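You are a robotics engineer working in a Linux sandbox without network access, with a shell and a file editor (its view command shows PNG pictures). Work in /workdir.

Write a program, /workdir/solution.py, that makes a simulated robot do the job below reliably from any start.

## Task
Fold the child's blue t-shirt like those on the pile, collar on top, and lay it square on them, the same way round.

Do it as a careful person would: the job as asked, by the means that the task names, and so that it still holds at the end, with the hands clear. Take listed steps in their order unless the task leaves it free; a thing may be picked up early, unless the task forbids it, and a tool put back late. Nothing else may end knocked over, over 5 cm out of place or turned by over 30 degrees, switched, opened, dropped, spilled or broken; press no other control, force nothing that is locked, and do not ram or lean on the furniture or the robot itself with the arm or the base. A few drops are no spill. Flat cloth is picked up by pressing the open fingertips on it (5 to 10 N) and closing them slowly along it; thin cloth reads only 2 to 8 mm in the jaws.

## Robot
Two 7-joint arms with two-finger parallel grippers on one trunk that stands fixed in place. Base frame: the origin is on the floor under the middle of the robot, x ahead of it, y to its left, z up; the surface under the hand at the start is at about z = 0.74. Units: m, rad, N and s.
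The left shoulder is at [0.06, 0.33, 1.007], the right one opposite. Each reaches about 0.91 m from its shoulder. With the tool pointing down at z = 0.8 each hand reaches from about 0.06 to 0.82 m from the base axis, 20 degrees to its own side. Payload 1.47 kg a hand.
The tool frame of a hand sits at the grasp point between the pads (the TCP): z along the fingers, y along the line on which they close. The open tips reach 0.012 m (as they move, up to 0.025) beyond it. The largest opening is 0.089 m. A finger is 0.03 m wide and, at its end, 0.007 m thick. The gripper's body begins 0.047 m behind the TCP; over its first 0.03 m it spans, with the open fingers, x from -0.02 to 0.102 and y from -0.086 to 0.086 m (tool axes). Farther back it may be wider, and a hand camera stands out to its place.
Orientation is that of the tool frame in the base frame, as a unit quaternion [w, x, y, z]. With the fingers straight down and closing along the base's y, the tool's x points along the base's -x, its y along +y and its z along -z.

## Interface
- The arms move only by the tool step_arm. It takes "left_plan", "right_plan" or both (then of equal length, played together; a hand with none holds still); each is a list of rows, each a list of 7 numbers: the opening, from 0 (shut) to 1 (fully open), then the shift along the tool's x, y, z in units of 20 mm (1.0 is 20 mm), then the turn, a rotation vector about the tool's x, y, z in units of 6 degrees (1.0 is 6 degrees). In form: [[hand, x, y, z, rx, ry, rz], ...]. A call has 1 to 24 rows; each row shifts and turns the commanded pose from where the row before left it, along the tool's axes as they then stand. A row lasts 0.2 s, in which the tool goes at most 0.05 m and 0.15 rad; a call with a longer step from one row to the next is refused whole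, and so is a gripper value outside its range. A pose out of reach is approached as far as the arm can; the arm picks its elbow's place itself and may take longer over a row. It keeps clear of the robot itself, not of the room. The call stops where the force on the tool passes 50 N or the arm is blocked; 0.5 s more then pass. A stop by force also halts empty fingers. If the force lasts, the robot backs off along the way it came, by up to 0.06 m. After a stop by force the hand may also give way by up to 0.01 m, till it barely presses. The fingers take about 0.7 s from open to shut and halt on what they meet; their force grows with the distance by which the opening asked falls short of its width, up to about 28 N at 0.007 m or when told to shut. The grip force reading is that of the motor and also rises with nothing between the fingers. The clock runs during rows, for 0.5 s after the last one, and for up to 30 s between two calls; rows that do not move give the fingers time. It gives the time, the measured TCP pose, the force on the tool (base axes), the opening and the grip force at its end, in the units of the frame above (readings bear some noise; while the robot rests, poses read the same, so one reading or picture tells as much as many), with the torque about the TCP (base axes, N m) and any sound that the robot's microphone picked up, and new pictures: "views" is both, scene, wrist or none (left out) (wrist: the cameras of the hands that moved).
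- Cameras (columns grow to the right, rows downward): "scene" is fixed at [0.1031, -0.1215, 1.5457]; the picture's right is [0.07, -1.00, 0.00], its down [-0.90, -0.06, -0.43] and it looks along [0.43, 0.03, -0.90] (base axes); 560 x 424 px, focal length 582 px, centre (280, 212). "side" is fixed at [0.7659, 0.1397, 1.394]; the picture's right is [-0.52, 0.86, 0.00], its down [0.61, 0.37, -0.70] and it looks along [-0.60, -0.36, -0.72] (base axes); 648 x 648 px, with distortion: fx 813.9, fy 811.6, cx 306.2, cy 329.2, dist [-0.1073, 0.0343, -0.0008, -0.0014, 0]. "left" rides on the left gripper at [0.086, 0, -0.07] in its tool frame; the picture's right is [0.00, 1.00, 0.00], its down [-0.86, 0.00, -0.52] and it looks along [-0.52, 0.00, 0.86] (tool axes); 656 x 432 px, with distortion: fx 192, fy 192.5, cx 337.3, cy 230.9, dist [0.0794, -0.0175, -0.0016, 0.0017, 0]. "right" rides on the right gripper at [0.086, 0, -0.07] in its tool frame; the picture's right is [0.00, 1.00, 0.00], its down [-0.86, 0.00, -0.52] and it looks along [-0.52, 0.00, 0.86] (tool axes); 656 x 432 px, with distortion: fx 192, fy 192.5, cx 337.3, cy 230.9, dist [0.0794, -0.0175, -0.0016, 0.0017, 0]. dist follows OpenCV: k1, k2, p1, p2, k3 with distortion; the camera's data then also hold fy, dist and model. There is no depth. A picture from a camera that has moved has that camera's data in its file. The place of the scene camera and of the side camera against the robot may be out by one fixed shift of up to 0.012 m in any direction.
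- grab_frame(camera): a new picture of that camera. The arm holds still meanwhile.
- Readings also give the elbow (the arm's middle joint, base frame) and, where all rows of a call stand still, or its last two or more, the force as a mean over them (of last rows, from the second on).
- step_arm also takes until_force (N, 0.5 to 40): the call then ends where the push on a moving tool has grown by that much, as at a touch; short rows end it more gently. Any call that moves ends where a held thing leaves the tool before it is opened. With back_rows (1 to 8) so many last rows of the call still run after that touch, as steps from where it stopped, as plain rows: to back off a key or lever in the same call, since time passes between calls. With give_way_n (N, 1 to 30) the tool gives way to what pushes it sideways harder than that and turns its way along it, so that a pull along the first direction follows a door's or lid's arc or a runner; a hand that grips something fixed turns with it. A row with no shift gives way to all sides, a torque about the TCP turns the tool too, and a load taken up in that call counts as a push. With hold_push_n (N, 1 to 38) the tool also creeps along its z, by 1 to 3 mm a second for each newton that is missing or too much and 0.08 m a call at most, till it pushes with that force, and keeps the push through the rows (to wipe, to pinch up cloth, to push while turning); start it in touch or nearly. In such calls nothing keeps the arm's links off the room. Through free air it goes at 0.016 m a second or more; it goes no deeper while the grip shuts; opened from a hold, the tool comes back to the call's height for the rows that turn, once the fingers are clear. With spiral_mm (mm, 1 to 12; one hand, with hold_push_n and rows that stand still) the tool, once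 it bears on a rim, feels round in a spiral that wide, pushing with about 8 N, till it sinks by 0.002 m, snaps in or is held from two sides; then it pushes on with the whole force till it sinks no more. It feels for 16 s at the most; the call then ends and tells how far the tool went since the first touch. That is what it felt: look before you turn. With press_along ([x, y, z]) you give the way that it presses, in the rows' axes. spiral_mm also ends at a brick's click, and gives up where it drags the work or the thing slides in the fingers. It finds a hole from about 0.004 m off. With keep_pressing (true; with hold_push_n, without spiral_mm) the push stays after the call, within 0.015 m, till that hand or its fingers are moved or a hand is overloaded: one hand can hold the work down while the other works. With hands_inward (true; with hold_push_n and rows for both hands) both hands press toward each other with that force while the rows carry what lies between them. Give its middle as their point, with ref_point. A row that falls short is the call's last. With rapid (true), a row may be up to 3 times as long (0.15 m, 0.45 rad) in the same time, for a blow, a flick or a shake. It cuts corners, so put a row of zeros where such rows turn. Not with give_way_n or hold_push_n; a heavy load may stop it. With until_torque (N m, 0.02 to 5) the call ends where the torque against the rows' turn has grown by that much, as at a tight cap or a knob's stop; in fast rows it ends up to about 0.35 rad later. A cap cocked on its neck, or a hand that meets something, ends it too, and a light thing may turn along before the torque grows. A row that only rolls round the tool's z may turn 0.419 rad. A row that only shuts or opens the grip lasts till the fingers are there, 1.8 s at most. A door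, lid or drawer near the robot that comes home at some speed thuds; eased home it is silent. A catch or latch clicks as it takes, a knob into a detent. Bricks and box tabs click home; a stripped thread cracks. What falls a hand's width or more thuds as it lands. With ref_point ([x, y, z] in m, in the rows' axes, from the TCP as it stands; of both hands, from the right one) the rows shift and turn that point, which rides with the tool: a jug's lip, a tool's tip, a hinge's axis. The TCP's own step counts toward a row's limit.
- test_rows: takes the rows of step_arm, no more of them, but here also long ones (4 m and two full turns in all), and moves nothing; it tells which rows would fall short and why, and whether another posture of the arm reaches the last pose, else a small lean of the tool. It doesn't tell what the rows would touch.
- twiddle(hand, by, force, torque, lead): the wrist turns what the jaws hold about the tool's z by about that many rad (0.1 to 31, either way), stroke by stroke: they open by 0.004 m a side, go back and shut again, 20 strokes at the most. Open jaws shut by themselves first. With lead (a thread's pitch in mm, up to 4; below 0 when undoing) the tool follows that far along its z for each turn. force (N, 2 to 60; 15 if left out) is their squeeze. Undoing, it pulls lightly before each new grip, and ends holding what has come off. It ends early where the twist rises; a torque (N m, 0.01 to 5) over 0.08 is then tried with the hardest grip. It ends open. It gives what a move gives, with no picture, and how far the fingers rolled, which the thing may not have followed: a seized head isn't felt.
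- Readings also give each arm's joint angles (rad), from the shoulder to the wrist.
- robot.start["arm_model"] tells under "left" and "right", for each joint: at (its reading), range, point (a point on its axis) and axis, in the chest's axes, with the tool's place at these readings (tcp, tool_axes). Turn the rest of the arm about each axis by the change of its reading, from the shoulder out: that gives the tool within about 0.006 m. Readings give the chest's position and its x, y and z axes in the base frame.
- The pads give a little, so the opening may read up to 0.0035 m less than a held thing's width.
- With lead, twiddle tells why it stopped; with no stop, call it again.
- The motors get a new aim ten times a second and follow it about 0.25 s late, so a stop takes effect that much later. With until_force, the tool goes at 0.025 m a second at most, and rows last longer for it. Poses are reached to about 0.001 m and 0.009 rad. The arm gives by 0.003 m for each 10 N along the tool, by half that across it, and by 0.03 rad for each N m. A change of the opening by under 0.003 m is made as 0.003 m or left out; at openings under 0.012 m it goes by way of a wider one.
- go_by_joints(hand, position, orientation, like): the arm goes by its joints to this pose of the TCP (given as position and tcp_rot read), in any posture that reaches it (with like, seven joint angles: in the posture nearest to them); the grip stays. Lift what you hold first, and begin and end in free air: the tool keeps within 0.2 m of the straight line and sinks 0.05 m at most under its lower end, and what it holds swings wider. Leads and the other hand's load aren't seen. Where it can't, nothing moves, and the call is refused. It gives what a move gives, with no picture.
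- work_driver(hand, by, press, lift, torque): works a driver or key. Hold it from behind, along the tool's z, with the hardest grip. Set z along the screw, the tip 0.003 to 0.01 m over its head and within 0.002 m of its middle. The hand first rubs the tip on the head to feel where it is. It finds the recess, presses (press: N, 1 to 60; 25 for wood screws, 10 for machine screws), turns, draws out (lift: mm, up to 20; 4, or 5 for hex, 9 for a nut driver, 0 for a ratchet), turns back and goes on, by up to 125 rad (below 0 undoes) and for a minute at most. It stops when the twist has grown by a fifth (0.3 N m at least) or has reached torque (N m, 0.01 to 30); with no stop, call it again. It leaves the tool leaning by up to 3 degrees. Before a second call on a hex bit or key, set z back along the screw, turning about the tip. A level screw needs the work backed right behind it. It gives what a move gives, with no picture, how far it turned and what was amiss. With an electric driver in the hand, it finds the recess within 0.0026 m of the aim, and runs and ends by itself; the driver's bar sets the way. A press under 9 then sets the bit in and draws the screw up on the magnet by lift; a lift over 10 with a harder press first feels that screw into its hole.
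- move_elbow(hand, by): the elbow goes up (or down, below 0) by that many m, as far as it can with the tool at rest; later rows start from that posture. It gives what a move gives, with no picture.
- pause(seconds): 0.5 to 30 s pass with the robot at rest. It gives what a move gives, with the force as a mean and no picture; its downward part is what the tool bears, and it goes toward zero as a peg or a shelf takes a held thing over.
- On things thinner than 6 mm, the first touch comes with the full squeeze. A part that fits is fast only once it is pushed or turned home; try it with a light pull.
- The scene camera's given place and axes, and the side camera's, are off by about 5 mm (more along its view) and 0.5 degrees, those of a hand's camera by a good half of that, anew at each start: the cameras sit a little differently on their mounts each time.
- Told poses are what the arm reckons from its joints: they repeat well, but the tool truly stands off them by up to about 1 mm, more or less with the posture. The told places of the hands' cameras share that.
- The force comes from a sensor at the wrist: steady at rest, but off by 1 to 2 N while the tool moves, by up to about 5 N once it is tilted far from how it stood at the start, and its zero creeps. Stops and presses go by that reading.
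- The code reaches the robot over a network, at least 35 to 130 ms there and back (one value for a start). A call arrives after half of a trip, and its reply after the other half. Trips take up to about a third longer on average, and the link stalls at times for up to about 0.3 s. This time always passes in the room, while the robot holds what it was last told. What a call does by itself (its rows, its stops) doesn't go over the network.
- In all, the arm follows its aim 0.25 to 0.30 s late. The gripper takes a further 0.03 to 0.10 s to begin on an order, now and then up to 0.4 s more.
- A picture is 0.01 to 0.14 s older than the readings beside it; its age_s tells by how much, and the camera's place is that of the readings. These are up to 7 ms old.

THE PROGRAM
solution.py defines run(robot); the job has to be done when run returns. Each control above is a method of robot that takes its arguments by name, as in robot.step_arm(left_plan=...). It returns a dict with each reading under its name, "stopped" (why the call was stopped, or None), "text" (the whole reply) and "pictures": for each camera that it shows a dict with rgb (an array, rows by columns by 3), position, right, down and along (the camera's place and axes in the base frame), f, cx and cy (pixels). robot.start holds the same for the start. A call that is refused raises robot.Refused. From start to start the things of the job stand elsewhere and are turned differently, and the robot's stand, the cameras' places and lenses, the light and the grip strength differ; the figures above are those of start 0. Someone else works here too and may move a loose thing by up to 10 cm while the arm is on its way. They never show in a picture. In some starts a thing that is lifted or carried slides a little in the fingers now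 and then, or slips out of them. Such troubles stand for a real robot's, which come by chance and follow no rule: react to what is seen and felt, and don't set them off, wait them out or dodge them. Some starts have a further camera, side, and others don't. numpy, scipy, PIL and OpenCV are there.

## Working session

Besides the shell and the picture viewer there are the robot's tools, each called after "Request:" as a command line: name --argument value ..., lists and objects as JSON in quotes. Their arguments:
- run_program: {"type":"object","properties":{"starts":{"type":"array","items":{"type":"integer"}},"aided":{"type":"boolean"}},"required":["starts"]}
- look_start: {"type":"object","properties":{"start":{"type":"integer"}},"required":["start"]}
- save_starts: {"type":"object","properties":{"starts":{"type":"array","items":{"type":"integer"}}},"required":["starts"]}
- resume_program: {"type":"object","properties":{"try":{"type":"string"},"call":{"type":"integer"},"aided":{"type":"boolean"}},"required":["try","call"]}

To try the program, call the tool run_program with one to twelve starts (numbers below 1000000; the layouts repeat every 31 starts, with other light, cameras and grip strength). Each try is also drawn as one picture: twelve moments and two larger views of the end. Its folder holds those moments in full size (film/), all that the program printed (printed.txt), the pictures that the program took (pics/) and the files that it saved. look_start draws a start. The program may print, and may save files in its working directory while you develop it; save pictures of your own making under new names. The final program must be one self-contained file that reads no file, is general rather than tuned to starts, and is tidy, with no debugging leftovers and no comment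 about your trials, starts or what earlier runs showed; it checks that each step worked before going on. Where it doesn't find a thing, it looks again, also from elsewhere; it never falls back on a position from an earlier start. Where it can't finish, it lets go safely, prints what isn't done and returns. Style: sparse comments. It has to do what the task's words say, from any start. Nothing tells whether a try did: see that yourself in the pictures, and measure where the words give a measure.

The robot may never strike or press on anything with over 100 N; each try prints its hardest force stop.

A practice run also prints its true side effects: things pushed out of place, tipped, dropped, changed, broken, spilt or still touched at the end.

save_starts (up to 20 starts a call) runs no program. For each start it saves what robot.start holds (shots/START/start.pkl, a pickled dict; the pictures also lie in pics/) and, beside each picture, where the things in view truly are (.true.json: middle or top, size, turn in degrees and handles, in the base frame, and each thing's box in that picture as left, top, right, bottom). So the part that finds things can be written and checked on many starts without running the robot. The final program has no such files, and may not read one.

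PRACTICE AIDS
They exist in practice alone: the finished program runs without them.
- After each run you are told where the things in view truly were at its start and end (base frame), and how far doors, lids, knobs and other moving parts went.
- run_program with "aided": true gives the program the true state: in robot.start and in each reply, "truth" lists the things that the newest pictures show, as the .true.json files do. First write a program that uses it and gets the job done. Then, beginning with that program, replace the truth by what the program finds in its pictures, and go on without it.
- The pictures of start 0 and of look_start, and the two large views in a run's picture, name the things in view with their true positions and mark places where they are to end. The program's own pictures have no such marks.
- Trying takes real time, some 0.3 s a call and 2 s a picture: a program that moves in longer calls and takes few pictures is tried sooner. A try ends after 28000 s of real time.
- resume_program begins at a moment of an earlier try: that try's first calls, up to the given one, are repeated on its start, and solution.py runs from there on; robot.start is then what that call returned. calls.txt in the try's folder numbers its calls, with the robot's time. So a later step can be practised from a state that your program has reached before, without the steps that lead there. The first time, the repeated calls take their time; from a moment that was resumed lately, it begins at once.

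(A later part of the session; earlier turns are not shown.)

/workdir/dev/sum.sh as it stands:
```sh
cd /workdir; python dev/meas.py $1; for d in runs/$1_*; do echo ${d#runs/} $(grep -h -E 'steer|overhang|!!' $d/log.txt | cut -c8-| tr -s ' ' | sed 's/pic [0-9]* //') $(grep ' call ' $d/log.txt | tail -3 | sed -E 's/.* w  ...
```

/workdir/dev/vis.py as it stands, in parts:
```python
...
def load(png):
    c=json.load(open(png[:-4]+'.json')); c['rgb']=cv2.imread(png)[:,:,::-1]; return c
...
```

Request:
run_program --starts '[158,159,160,161,162,163,164,165,166,167,169,170]' --aided true

```text
start 158: the program ran to its end; ended at 176 s after 110 calls; force stops 0; side effects: none; picture: runs/075_start158/film.png
truly, at the start (base frame, m): small blue t-shirt middle [0.507, 0.058, 0.742], its own corners (two of the hem, then the upper outer ends) [[0.247, -0.06, 0.742], [0.312, 0.267, 0.742], [0.669, 0.283, 0.743], [0.57, -0.212, 0.743]], the middle of its top edge [0.706, 0.018, 0.742], 100% lying open; folded blue t-shirt middle [0.394, -0.376, 0.771], turned -79.0 degrees; folded blue t-shirt middle [0.404, -0.364, 0.75], turned -81.0 degrees
truly, at the end (base frame, m): small blue t-shirt middle [0.402, -0.378, 0.794], its own corners (two of the hem, then the upper outer ends) [[0.483, -0.321, 0.791], [0.495, -0.395, 0.79], [0.446, -0.328, 0.796], [0.442, -0.418, 0.8]], the middle of its top edge [0.51, -0.351, 0.778], 27% lying open; folded blue t-shirt middle [0.394, -0.376, 0.771], turned -79.0 degrees; folded blue t-shirt middle [0.404, -0.364, 0.75], turned -81.0 degrees

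start 159: the program ran to its end; ended at 167 s after 99 calls; force stops 0; side effects: none; picture: runs/075_start159/film.png
truly, at the start (base frame, m): small blue t-shirt middle [0.466, -0.029, 0.742], its own corners (two of the hem, then the upper outer ends) [[0.232, -0.191, 0.742], [0.237, 0.141, 0.742], [0.585, 0.221, 0.743], [0.577, -0.283, 0.743]], the middle of its top edge [0.669, -0.032, 0.742], 100% lying open; folded blue t-shirt middle [0.432, -0.464, 0.771], turned -86.0 degrees; folded blue t-shirt middle [0.445, -0.458, 0.75], turned -89.0 degrees
truly, at the end (base frame, m): small blue t-shirt middle [0.428, -0.471, 0.792], its own corners (two of the hem, then the upper outer ends) [[0.512, -0.421, 0.79], [0.517, -0.506, 0.791], [0.463, -0.434, 0.789], [0.464, -0.516, 0.796]], the middle of its top edge [0.544, -0.465, 0.783], 28% lying open; folded blue t-shirt middle [0.432, -0.464, 0.771], turned -86.0 degrees; folded blue t-shirt middle [0.445, -0.458, 0.75], turned -89.0 degrees

start 160: the program ran to its end; ended at 165 s after 99 calls; force stops 0; side effects: none; picture: runs/075_start160/film.png
truly, at the start (base frame, m): small blue t-shirt middle [0.452, 0.011, 0.742], its own corners (two of the hem, then the upper outer ends) [[0.226, -0.162, 0.742], [0.215, 0.17, 0.742], [0.559, 0.267, 0.743], [0.575, -0.237, 0.743]], the middle of its top edge [0.655, 0.018, 0.742], 100% lying open; folded blue t-shirt middle [0.434, -0.423, 0.771], turned -72.0 degrees; folded blue t-shirt middle [0.443, -0.413, 0.75], turned -74.0 degrees
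truly, at the end (base frame, m): small blue t-shirt middle [0.432, -0.427, 0.794], its own corners (two of the hem, then the upper outer ends) [[0.513, -0.361, 0.791], [0.52, -0.423, 0.792], [0.468, -0.418, 0.788], [0.461, -0.472, 0.795]], the middle of its top edge [0.537, -0.396, 0.783], 26% lying open; folded blue t-shirt middle [0.434, -0.423, 0.771], turned -72.0 degrees; folded blue t-shirt middle [0.443, -0.413, 0.75], turned -74.0 degrees; wash basket middle [0.62, 0.56, 0.782], turned -90.0 degrees

start 161: the program ran to its end; ended at 186 s after 111 calls; force stops 0; side effects: none; picture: runs/075_start161/film.png
truly, at the start (base frame, m): small blue t-shirt middle [0.501, 0.053, 0.742], its own corners (two of the hem, then the upper outer ends) [[0.255, -0.091, 0.742], [0.286, 0.24, 0.742], [0.639, 0.293, 0.743], [0.591, -0.21, 0.743]], the middle of its top edge [0.703, 0.033, 0.742], 100% lying open; folded blue t-shirt middle [0.417, -0.432, 0.771], turned -79.0 degrees; folded blue t-shirt middle [0.428, -0.42, 0.75], turned -82.0 degrees
truly, at the end (base frame, m): small blue t-shirt middle [0.414, -0.433, 0.794], its own corners (two of the hem, then the upper outer ends) [[0.497, -0.375, 0.791], [0.507, -0.451, 0.79], [0.445, -0.384, 0.797], [0.444, -0.477, 0.795]], the middle of its top edge [0.523, -0.411, 0.785], 27% lying open; folded blue t-shirt middle [0.417, -0.432, 0.771], turned -79.0 degrees; folded blue t-shirt middle [0.428, -0.42, 0.75], turned -82.0 degrees; wash basket middle [0.62, 0.56, 0.782], turned -90.0 degrees

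start 162: the program ran to its end; ended at 169 s after 100 calls; force stops 0; side effects: none; picture: runs/075_start162/film.png
truly, at the start (base frame, m): small blue t-shirt middle [0.478, 0.073, 0.742], its own corners (two of the hem, then the upper outer ends) [[0.223, -0.054, 0.742], [0.276, 0.274, 0.742], [0.632, 0.304, 0.743], [0.551, -0.194, 0.743]], the middle of its top edge [0.678, 0.041, 0.742], 100% lying open; folded blue t-shirt middle [0.376, -0.437, 0.771], turned -110.0 degrees; folded blue t-shirt middle [0.385, -0.434, 0.75], turned -113.0 degrees; wash basket middle [0.62, 0.56, 0.782], turned -90.0 degrees
truly, at the end (base frame, m): small blue t-shirt middle [0.383, -0.444, 0.793], its own corners (two of the hem, then the upper outer ends) [[0.48, -0.437, 0.789], [0.45, -0.509, 0.79], [0.443, -0.422, 0.792], [0.398, -0.498, 0.796]], the middle of its top edge [0.48, -0.489, 0.779], 28% lying open; folded blue t-shirt middle [0.375, -0.437, 0.771], turned -110.0 degrees; folded blue t-shirt middle [0.385, -0.434, 0.75], turned -113.0 degrees; wash basket middle [0.62, 0.56, 0.782], turned -90.0 degrees

start 163: the program ran to its end; ended at 172 s after 109 calls; force stops 0; side effects: none; picture: runs/075_start163/film.png
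truly, at the start (base frame, m): small blue t-shirt middle [0.49, 0.008, 0.742], its own corners (two of the hem, then the upper outer ends) [[0.265, -0.167, 0.742], [0.252, 0.165, 0.742], [0.595, 0.265, 0.743], [0.615, -0.239, 0.743]], the middle of its top edge [0.693, 0.017, 0.742], 100% lying open; folded blue t-shirt middle [0.37, -0.38, 0.771], turned -87.0 degrees; folded blue t-shirt middle [0.381, -0.375, 0.75], turned -90.0 degrees
truly, at the end (base frame, m): small blue t-shirt middle [0.362, -0.379, 0.793], its own corners (two of the hem, then the upper outer ends) [[0.441, -0.336, 0.789], [0.442, -0.409, 0.791], [0.402, -0.333, 0.796], [0.4, -0.426, 0.799]], the middle of its top edge [0.48, -0.372, 0.783], 28% lying open; folded blue t-shirt middle [0.37, -0.38, 0.771], turned -87.0 degrees; folded blue t-shirt middle [0.381, -0.375, 0.75], turned -90.0 degrees; wash basket middle [0.62, 0.56, 0.782], turned -90.0 degrees

start 164: the program ran to its end; ended at 183 s after 108 calls; force stops 0; side effects: none; picture: runs/075_start164/film.png
truly, at the start (base frame, m): small blue t-shirt middle [0.487, 0.095, 0.742], its own corners (two of the hem, then the upper outer ends) [[0.277, -0.098, 0.742], [0.237, 0.233, 0.742], [0.571, 0.359, 0.743], [0.631, -0.142, 0.743]], the middle of its top edge [0.688, 0.119, 0.742], 100% lying open; folded blue t-shirt middle [0.457, -0.383, 0.771], turned -94.0 degrees; folded blue t-shirt middle [0.467, -0.384, 0.75], turned -97.0 degrees
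truly, at the end (base frame, m): small blue t-shirt middle [0.456, -0.388, 0.793], its own corners (two of the hem, then the upper outer ends) [[0.549, -0.352, 0.791], [0.54, -0.434, 0.79], [0.517, -0.353, 0.79], [0.484, -0.442, 0.797]], the middle of its top edge [0.57, -0.404, 0.783], 28% lying open; folded blue t-shirt middle [0.457, -0.383, 0.771], turned -94.0 degrees; folded blue t-shirt middle [0.467, -0.384, 0.75], turned -97.0 degrees

start 165: the program ran to its end; ended at 157 s after 99 calls; force stops 0; side effects: none; picture: runs/075_start165/film.png
truly, at the start (base frame, m): small blue t-shirt middle [0.489, 0.054, 0.742], its own corners (two of the hem, then the upper outer ends) [[0.234, -0.074, 0.742], [0.286, 0.255, 0.742], [0.642, 0.286, 0.743], [0.563, -0.213, 0.743]], the middle of its top edge [0.689, 0.023, 0.742], 100% lying open; folded blue t-shirt middle [0.454, -0.426, 0.771], turned -115.0 degrees; folded blue t-shirt middle [0.463, -0.422, 0.75], turned -118.0 degrees; wash basket middle [0.62, 0.56, 0.782], turned -90.0 degrees
truly, at the end (base frame, m): small blue t-shirt middle [0.442, -0.428, 0.793], its own corners (two of the hem, then the upper outer ends) [[0.548, -0.434, 0.791], [0.518, -0.495, 0.791], [0.492, -0.397, 0.791], [0.441, -0.479, 0.795]], the middle of its top edge [0.535, -0.483, 0.787], 27% lying open; folded blue t-shirt middle [0.454, -0.426, 0.771], turned -115.0 degrees; folded blue t-shirt middle [0.463, -0.422, 0.75], turned -118.0 degrees; wash basket middle [0.62, 0.56, 0.782], turned -90.0 degrees

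start 166: the program ran to its end; ended at 177 s after 107 calls; force stops 0; side effects: none; picture: runs/075_start166/film.png
truly, at the start (base frame, m): small blue t-shirt middle [0.481, 0.039, 0.742], its own corners (two of the hem, then the upper outer ends) [[0.278, -0.161, 0.742], [0.227, 0.168, 0.742], [0.556, 0.306, 0.743], [0.633, -0.193, 0.743]], the middle of its top edge [0.681, 0.07, 0.742], 100% lying open; folded blue t-shirt middle [0.387, -0.364, 0.771], turned -80.0 degrees; folded blue t-shirt middle [0.398, -0.353, 0.75], turned -83.0 degrees; wash basket middle [0.62, 0.56, 0.782], turned -90.0 degrees
truly, at the end (base frame, m): small blue t-shirt middle [0.379, -0.358, 0.793], its own corners (two of the hem, then the upper outer ends) [[0.464, -0.296, 0.79], [0.481, -0.374, 0.791], [0.401, -0.303, 0.791], [0.414, -0.404, 0.796]], the middle of its top edge [0.486, -0.336, 0.784], 27% lying open; folded blue t-shirt middle [0.386, -0.364, 0.771], turned -80.0 degrees; folded blue t-shirt middle [0.398, -0.353, 0.75], turned -83.0 degrees; wash basket middle [0.62, 0.56, 0.782], turned -90.0 degrees

start 167: the program ran to its end; ended at 160 s after 101 calls; force stops 0; side effects: none; picture: runs/075_start167/film.png
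truly, at the start (base frame, m): small blue t-shirt middle [0.475, 0.057, 0.742], its own corners (two of the hem, then the upper outer ends) [[0.242, -0.108, 0.742], [0.245, 0.225, 0.742], [0.592, 0.309, 0.743], [0.588, -0.196, 0.743]], the middle of its top edge [0.678, 0.056, 0.742], 100% lying open; folded blue t-shirt middle [0.458, -0.428, 0.771], turned -75.0 degrees; wash basket middle [0.62, 0.56, 0.782], turned -90.0 degrees; folded blue t-shirt middle [0.468, -0.416, 0.75], turned -77.0 degrees
truly, at the end (base frame, m): small blue t-shirt middle [0.456, -0.432, 0.793], its own corners (two of the hem, then the upper outer ends) [[0.54, -0.371, 0.791], [0.549, -0.444, 0.79], [0.483, -0.376, 0.791], [0.488, -0.476, 0.795]], the middle of its top edge [0.565, -0.414, 0.783], 27% lying open; folded blue t-shirt middle [0.458, -0.428, 0.771], turned -75.0 degrees; folded blue t-shirt middle [0.468, -0.416, 0.75], turned -77.0 degrees

start 169: the program ran to its end; ended at 189 s after 112 calls; force stops 0; side effects: none; picture: runs/075_start169/film.png
truly, at the start (base frame, m): small blue t-shirt middle [0.495, 0.053, 0.742], its own corners (two of the hem, then the upper outer ends) [[0.289, -0.144, 0.742], [0.243, 0.186, 0.742], [0.574, 0.319, 0.743], [0.644, -0.181, 0.743]], the middle of its top edge [0.696, 0.081, 0.742], 100% lying open; folded blue t-shirt middle [0.412, -0.443, 0.771], turned -98.0 degrees; folded blue t-shirt middle [0.422, -0.447, 0.75], turned -101.0 degrees; wash basket middle [0.62, 0.56, 0.782], turned -90.0 degrees
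truly, at the end (base frame, m): small blue t-shirt middle [0.409, -0.448, 0.793], its own corners (two of the hem, then the upper outer ends) [[0.5, -0.421, 0.79], [0.486, -0.496, 0.79], [0.455, -0.409, 0.792], [0.439, -0.504, 0.798]], the middle of its top edge [0.525, -0.47, 0.781], 28% lying open; folded blue t-shirt middle [0.41, -0.443, 0.771], turned -98.0 degrees; folded blue t-shirt middle [0.421, -0.447, 0.75], turned -101.0 degrees; wash basket middle [0.62, 0.56, 0.782], turned -90.0 degrees

start 170: the program ran to its end; ended at 174 s after 108 calls; force stops 0; side effects: none; picture: runs/075_start170/film.png
truly, at the start (base frame, m): small blue t-shirt middle [0.503, 0.084, 0.742], its own corners (two of the hem, then the upper outer ends) [[0.285, -0.099, 0.742], [0.259, 0.233, 0.742], [0.598, 0.345, 0.743], [0.637, -0.158, 0.743]], the middle of its top edge [0.705, 0.1, 0.742], 100% lying open; folded blue t-shirt middle [0.454, -0.351, 0.771], turned -100.0 degrees; folded blue t-shirt middle [0.464, -0.354, 0.75], turned -102.0 degrees
truly, at the end (base frame, m): small blue t-shirt middle [0.448, -0.349, 0.793], its own corners (two of the hem, then the upper outer ends) [[0.546, -0.329, 0.791], [0.533, -0.4, 0.791], [0.487, -0.312, 0.795], [0.461, -0.397, 0.795]], the middle of its top edge [0.559, -0.363, 0.786], 27% lying open; folded blue t-shirt middle [0.454, -0.351, 0.771], turned -100.0 degrees; folded blue t-shirt middle [0.464, -0.354, 0.75], turned -102.0 degrees
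```

```bash
cd /workdir; sh dev/sum.sh 075
```

```text
158   strip hem 184 sh [-88, 97] own [-30, 31] top 27 | pack W 189 L 222 over 36 neckv -12 top 31 | end  -92,-88  -95, 82  109,-98  111, 86 neck 119,  2 top 34
159   strip hem 187 sh [-91, 92] own [-37, 31] top 21 | pack W 189 L 222 over 37 neckv  -6 top 30 | end -108,-88 -101, 85  100,-103  102, 82 neck 112, -9 top 30
160   strip hem 176 sh [-82, 89] own [-32, 26] top 23 | pack W 188 L 211 over 33 neckv  -1 top 36 | end -105,-85  -97, 85   94,-94  109, 76 neck 106, -6 top 34
161   strip hem 186 sh [-87, 92] own [-36, 29] top 24 | pack W 190 L 218 over 30 neckv  -7 top 34 | end -101,-79 -102, 86  101,-91   90, 99 neck 108,  0 top 36
162   strip hem 182 sh [-91, 92] own [-32, 30] top 33 | pack W 190 L 221 over 35 neckv   1 top 34 | end  -93,-85  -90, 89  105,-107  118, 77 neck 116,-13 top 39
163   strip hem 187 sh [-92, 91] own [-35, 31] top 24 | pack W 189 L 223 over 41 neckv   1 top 32 | end -109,-85 -116, 86  106,-86   97, 92 neck 110,  2 top 30
164   strip hem 183 sh [-92, 91] own [-35, 31] top 24 | pack W 189 L 220 over 35 neckv   1 top 33 | end -104,-83 -104, 86  101,-106   90, 94 neck 114,-13 top 36
165   strip hem 185 sh [-91, 83] own [-36, 32] top 24 | pack W 188 L 206 over 13 neckv  17 top 35 | end -107,-91 -109, 80   90,-104   94, 86 neck  98,-17 top 33
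166   strip hem 187 sh [-88, 87] own [-36, 34] top 20 | pack W 190 L 209 over 20 neckv   3 top 34 | end -100,-83 -113, 90  101,-82   86,108 neck 103, 10 top 31
167   strip hem 179 sh [-88, 89] own [-36, 32] top 20 | pack W 189 L 207 over 22 neckv  14 top 36 | end -102,-89 -102, 90   99,-97   97, 88 neck 107,-14 top 35
169   strip hem 185 sh [-92, 91] own [-33, 28] top 23 | pack W 190 L 226 over 41 neckv  -1 top 30 | end -106,-87 -102, 84  105,-98  109, 82 neck 118,-11 top 33
170   strip hem 185 sh [-90, 92] own [-32, 34] top 23 | pack W 189 L 214 over 26 neckv  -8 top 35 | end -101,-83 -108, 88   97,-86   89, 99 neck 105,  6 top 34
075_start158 steer 0.1 before 0 true neck [238.0, 3.0] overhang 0.015 0.014 079>072>068> maxmis 0.0
075_start159 steer -0.5 before -3 true neck [229.0, -6.0] overhang 0.008 0.019 060>040>040> maxmis 0.0
075_start160 steer 7.1 before 0 true neck [216.0, -9.0] overhang 0.009 0.007 077>065>065> maxmis 0.0
075_start161 steer -3.0 before 5 true neck [216.0, 3.0] overhang 0.006 0.008 069>056>056> maxmis 0.0
075_start162 steer -0.9 before -3 true neck [231.0, -6.0] overhang 0.016 0.021 066>035>035> maxmis 0.001
075_start163 steer 0.7 before 0 true neck [221.0, -7.0] overhang 0.006 0.006 072>068>065> maxmis 0.0
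075_start164 steer -5.9 before -6 true neck [227.0, -5.0] overhang 0.007 0.020 078>041>041> maxmis 0.0
075_start165 steer 0.4 before 1 true neck [210.0, -19.0] overhang -0.000 0.018 076>068>068> maxmis 0.0
075_start166 steer 3.3 before 6 true neck [216.0, -8.0] overhang 0.002 0.013 068>064>064> maxmis 0.0
075_start167 steer -0.7 before 3 true neck [215.0, -13.0] overhang 0.008 0.015 081>073>073> maxmis 0.0
075_start169 steer -0.5 before -5 true neck [227.0, -6.0] overhang 0.008 0.015 067>040>040> maxmis 0.002
075_start170 steer -2.2 before 5 true neck [225.0, 3.0] overhang 0.005 0.003 085>065>065> maxmis 0.0
```

View /workdir/out/m.png

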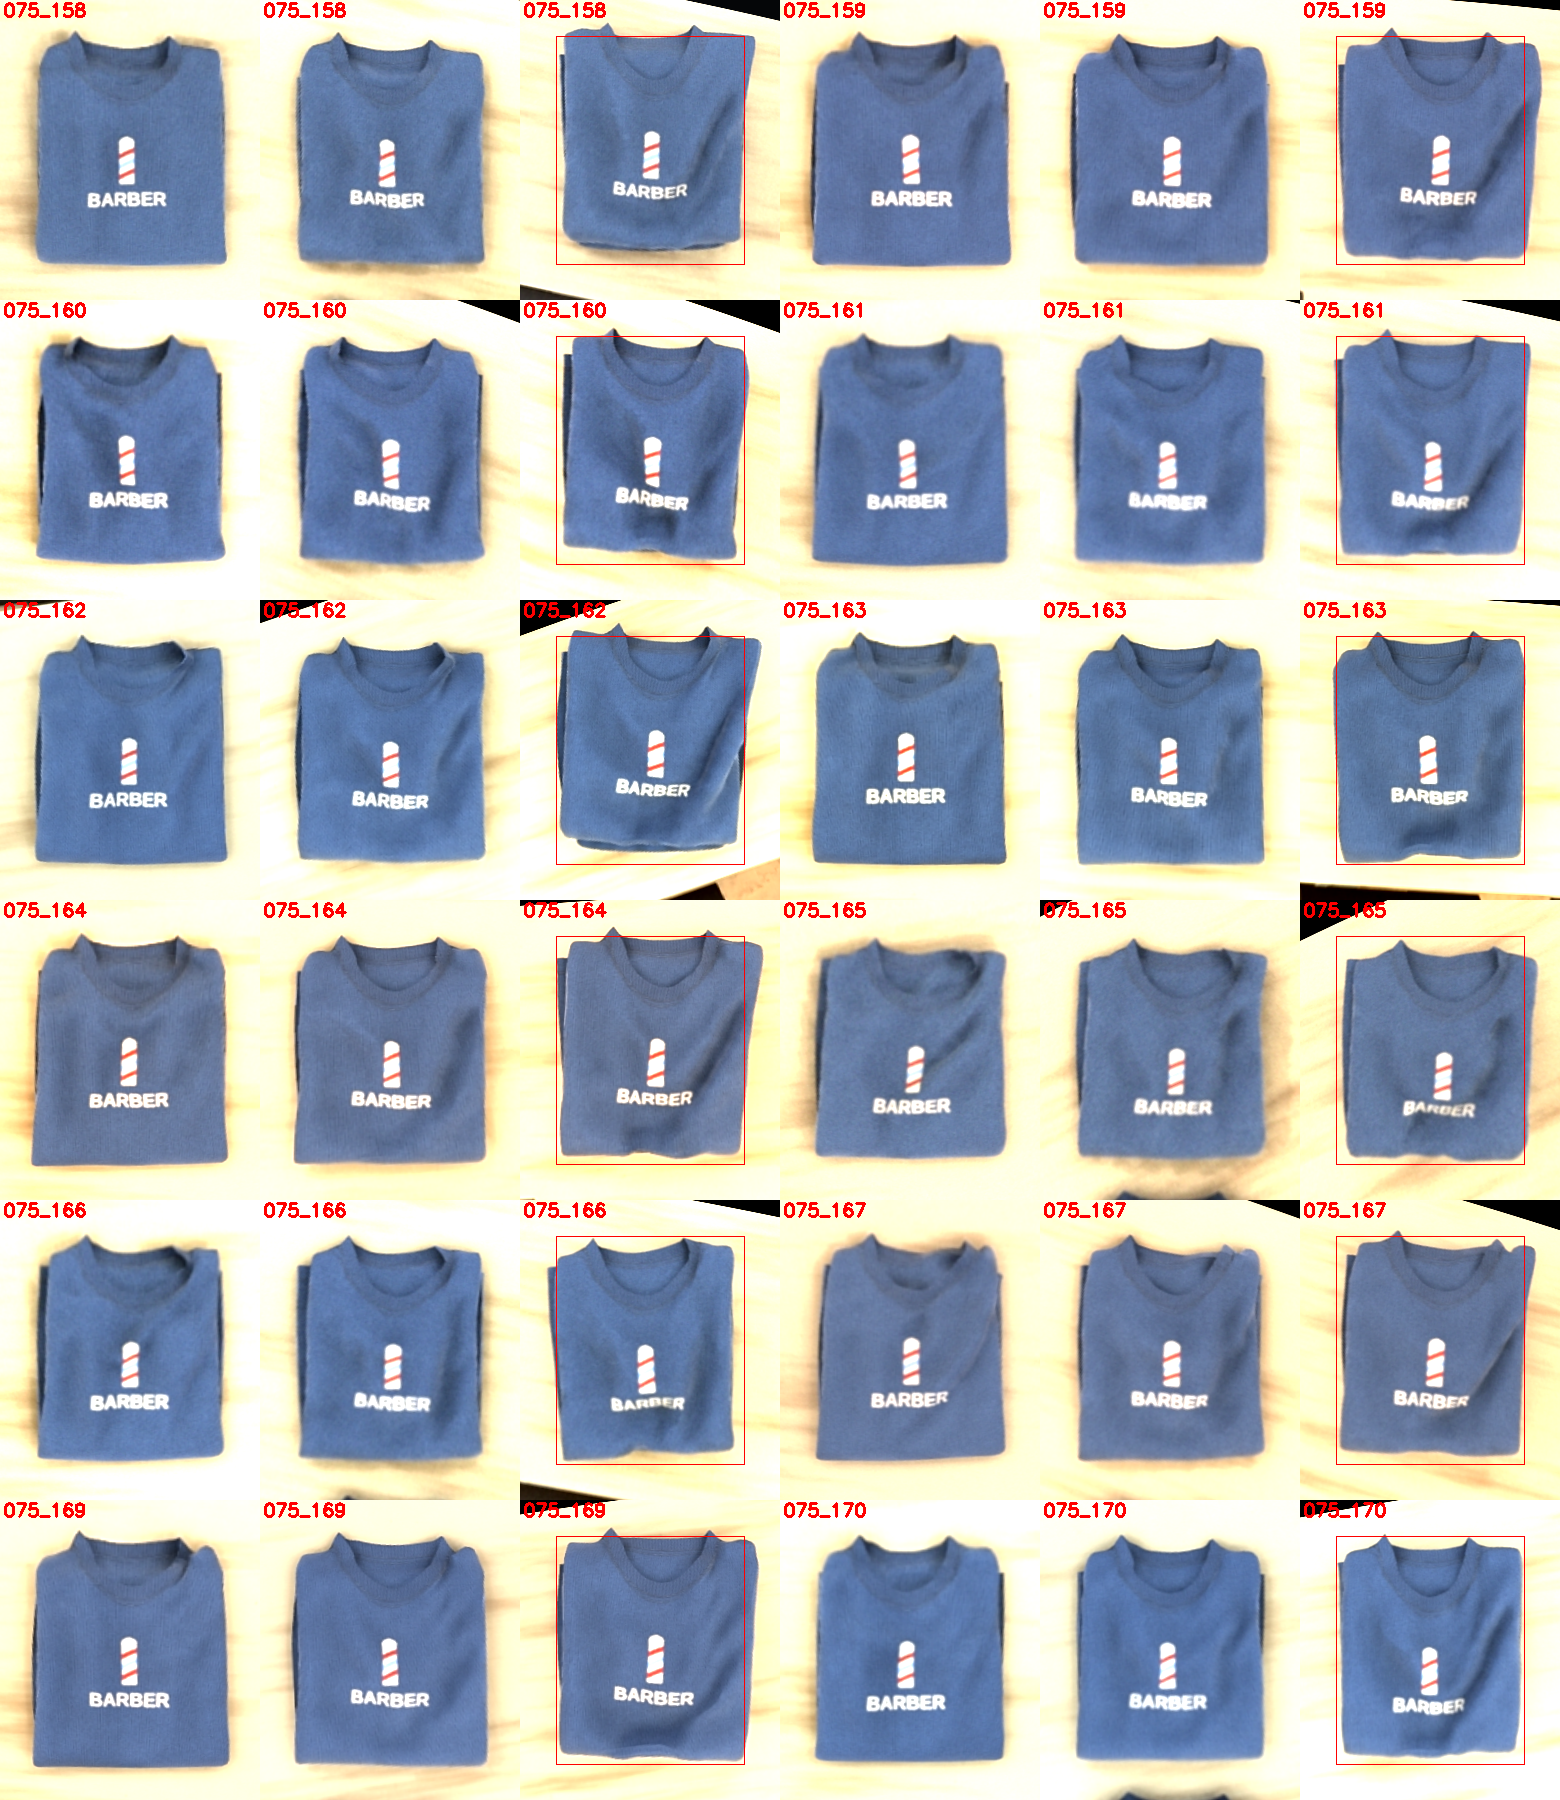

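```bash
cd /workdir/dev; cat e20.py; python e20.py 069 075; python - <<'E'
import json,glob
f=sorted(glob.glob('/workdir/shots/8/pics/*.true.json'))
for x in f[:2]: print(x); print(json.dumps(json.load(open(x)))[:1800])
E
```

```text
from load import *
import ast
rows=[]
def T(l):
    m=re.search(r'own (\[\[.*?\]\]) cor (\[\[.*?\]\]) top (\S+) neck (\[.*?\])',l); return [np.array(ast.literal_eval(x)) for x in m.groups()]
f=lambda l:np.array([float(x) for x in re.search(r'\((\S+) (\S+)\) (\S+) size (\S+) (\S+)',l).groups()])
print('run     | overhead-true u v | hover-true u v | pilefit-true u v | tip-truefold u, z, F | w0 w1 w2 | fold u, v; neck u, v; top')
for d in sum([sorted(glob.glob(f'/workdir/runs/{r}*')) for r in sys.argv[1:]],[]):
    L=open(d+'/log.txt').read().split('\n')
    try:
        i=[i for i,l in enumerate(L) if '> draw_onto' in l][0]
        m=re.search(r' P \[(.*?)\] (\S+)',[l for l in L[:i] if ' P [' in l][-1]); P=np.array([float(x) for x in m.group(1).split(',')])[:2]; a=np.radians(float(m.group(2)))
        u=S.unit(a); R=np.array([u,S.across(u)]); loc=lambda p:1000*(np.array(p)[...,:2]-P)@R.T
        own,cor,top,neck=T([l for l in L[:i] if ' T own' in l][-1]); c=loc(cor); fold=c[np.argsort(c[:,0])][:2].mean(0)
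        def edge(l):
            x,y,an,le,w=f(l); return loc(np.array([x,y])-le/2*S.unit(an*S.DEG))
        ov=edge([l for l in L[:i] if '  packet (' in l][-1])-fold; hv=edge([l for l in L[:i] if ' fit ' in l][-1])-fold
        pl=loc(f([l for l in L[:i] if '  pile (' in l][-1]))
        calls=[l for l in L[i:] if ' call ' in l]; ws=[float(re.search(r' w (\S+)',l).group(1))*1000 for l in calls[-3:]]
        tip=eval(re.search(r'tip (\[.*?\])',calls[-3]).group(1)); F=eval(re.search(r'F (\[.*?\])',calls[-3]).group(1))
        own,cor,top2,neck=T([l for l in L if ' T own' in l][-1]); c=loc(cor); e=c[np.argsort(c[:,0])][:2].mean(0)
        r=np.r_[ov,hv,pl,loc(tip)[0]-fold[0],(tip[2]-.74)*1000,F[2],ws,e,loc(neck),(top2-.782)*1000,(top-.74)*1000]
        rows.append((d.split('/')[-1].replace('start',''),r))
    except Exception as e: pass
rows.sort(key=lambda r:r[1][11])
fmt='%4.0f %3.0f |%4.0f %3.0f |%4.0f %3.0f |%4.0f %3.0f %4.1f | %.1f %.1f %.1f | %4.0f %3.0f; %4.0f %3.0f; %3.0f %3.0f'
for n,r in rows: print(n.ljust(8),fmt%tuple(r))
A=np.array([r for n,r in rows]); print('mean    ',fmt%tuple(A.mean(0))); print('sd      ',fmt%tuple(A.std(0)))
run     | overhead-true u v | hover-true u v | pilefit-true u v | tip-truefold u, z, F | w0 w1 w2 | fold u, v; neck u, v; top
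075_162     7  -2 |  -2  -4 |   4  -1 |  35   3  8.8 | 6.6 3.5 3.5 |  -92   2;  116 -13;  39  29
069_148     3   4 |   2   3 |   0   2 |  38   3  8.6 | 8.0 3.6 3.6 | -100   2;  113  -5;  38  28
069_155     2   0 |  -2  -3 |   3   1 |  36   3  7.8 | 8.0 4.0 4.0 | -106  -0;  111  10;  40  31
075_159    -0  -3 |  -6   0 |  -0  -2 |  30   3  9.4 | 6.0 4.0 4.0 | -105  -1;  112  -9;  30  28
075_169     3  -3 |  -4  -1 |   2  -3 |  33   2  9.0 | 6.7 4.0 4.0 | -106  -2;  116 -11;  33  31
075_164     1  -2 |  -3   0 |   1  -1 |  34   2  8.8 | 7.8 4.1 4.1 | -104   1;  114 -13;  36  30
069_100    -1   1 |   1   2 |  -3   3 |  39   4  8.5 | 4.9 4.3 4.3 | -114   1;  101   8;  37  30
069_150    -6   4 |  -2   2 |  -1   4 |  35   3  8.7 | 7.2 4.9 4.6 | -112   3;  101  -5;  49  30
069_156    -0   2 |   1   2 |  -2   4 |  38   3  7.3 | 6.4 5.1 5.1 |  -99   1;  111  -4;  37  33
075_161     1   1 |   2  -1 |   2   4 |  39   3  7.6 | 6.9 5.6 5.6 | -102   3;  108   0;  36  33
075_166    -1   4 |   1   0 |  -0   5 |  38   3  8.9 | 6.8 6.4 6.4 | -107   4;  102  10;  31  30
075_160     0   1 |  -4  -2 |   3   1 |  34   3  8.4 | 7.7 6.5 6.5 | -101   0;  106  -6;  34  36
075_163     6   1 |   3   0 |   1   1 |  40   3  9.0 | 7.2 6.8 6.5 | -112   0;  110   2;  30  29
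075_170    -2   1 |   2   2 |  -4   3 |  39   4  8.1 | 8.5 6.5 6.5 | -105   2;  105   6;  34  30
069_152     2  -1 |  -2  -1 |   3  -1 |  35   3  8.9 | 8.1 6.8 6.8 | -101  -1;  108  -6;  37  32
075_158     2  -1 |  -2   0 |  -2  -2 |  37   2  8.8 | 7.9 7.2 6.8 |  -94  -3;  119   2;  34  30
075_165    -2   3 |   1   7 |  -3   1 |  40   4  7.9 | 7.6 6.8 6.8 | -108  -5;   98 -17;  33  34
069_137    -5   5 |   4   3 |  -4   6 |  42   4  8.8 | 7.6 7.2 7.2 | -116   5;   96  12;  36  33
069_149     4  -1 |   2  -6 |   6   3 |  39   5  8.1 | 8.3 7.2 7.2 | -108   4;  108   7;  33  30
069_151     3   1 |   1  -1 |   0   2 |  40   4  8.0 | 8.0 7.3 7.3 | -103   7;  107  -4;  34  31
075_167     1   2 |  -2  -0 |   1   2 |  36   2  8.5 | 8.1 7.3 7.3 | -102   1;  107 -14;  35  33
069_153    -1  -1 |  -3   2 |  -3  -1 |  36   3  8.1 | 8.1 8.1 7.5 | -114  -6;  107  -7;  36  31
069_154     1   3 |   2   0 |   1   6 |  39   3  8.8 | 8.7 7.6 7.6 | -109   5;  103   6;  33  31
069_157     0   1 |   1   2 |  -1   4 |  37   3  8.7 | 8.0 7.6 7.6 | -113   1;  103   1;  30  28
mean        1   1 |  -0   0 |   0   2 |  37   3  8.5 | 7.5 5.9 5.9 | -106   1;  108  -2;  35  31
sd          3   2 |   3   2 |   3   2 |   3   1  0.5 | 0.9 1.5 1.4 |    6   3;    6   8;   4   2
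/workdir/shots/8/pics/000_left.true.json
{"time_s": 0.0, "things": [{"name": "small blue t-shirt", "centre": [0.49, 0.008, 0.742], "corners": [[0.252, 0.165, 0.742], [0.265, -0.167, 0.742], [0.615, -0.239, 0.743], [0.595, 0.265, 0.743]], "top_z": 0.748, "own_corners": [[0.265, -0.167, 0.742], [0.252, 0.165, 0.742], [0.595, 0.265, 0.743], [0.615, -0.239, 0.743]], "lies_open": 1.0, "neck": [0.693, 0.017, 0.742], "box": [91, 45, 365, 273]}, {"name": "folded blue t-shirt", "centre": [0.37, -0.38, 0.771], "size": [0.189, 0.229, 0.021], "yaw": -87.0, "tilt": 0, "foot_top_z": [0.761, 0.782], "box": [-33, 46, 77, 198]}, {"name": "folded blue t-shirt", "centre": [0.381, -0.375, 0.75], "size": [0.189, 0.229, 0.021], "yaw": -90.0, "tilt": 0, "foot_top_z": [0.738, 0.762], "box": [-15, 55, 94, 195]}]}
/workdir/shots/8/pics/000_right.true.json
{"time_s": 0.0, "things": [{"name": "small blue t-shirt", "centre": [0.49, 0.008, 0.742], "corners": [[0.252, 0.165, 0.742], [0.265, -0.167, 0.742], [0.615, -0.239, 0.743], [0.595, 0.265, 0.743]], "top_z": 0.748, "own_corners": [[0.265, -0.167, 0.742], [0.252, 0.165, 0.742], [0.595, 0.265, 0.743], [0.615, -0.239, 0.743]], "lies_open": 1.0, "neck": [0.693, 0.017, 0.742], "box": [297, 12, 598, 281]}, {"name": "folded blue t-shirt", "centre": [0.37, -0.38, 0.771], "size": [0.189, 0.229, 0.021], "yaw": -87.0, "tilt": 0, "foot_top_z": [0.761, 0.782], "box": [79, 12, 266, 198]}, {"name": "folded blue t-shirt", "centre": [0.381, -0.375, 0.75], "size": [0.189, 0.229, 0.021], "yaw": -90.0, "tilt": 0, "foot_top_z": [0.738, 0.762], "box": [194, 30, 272, 196]}]}
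```

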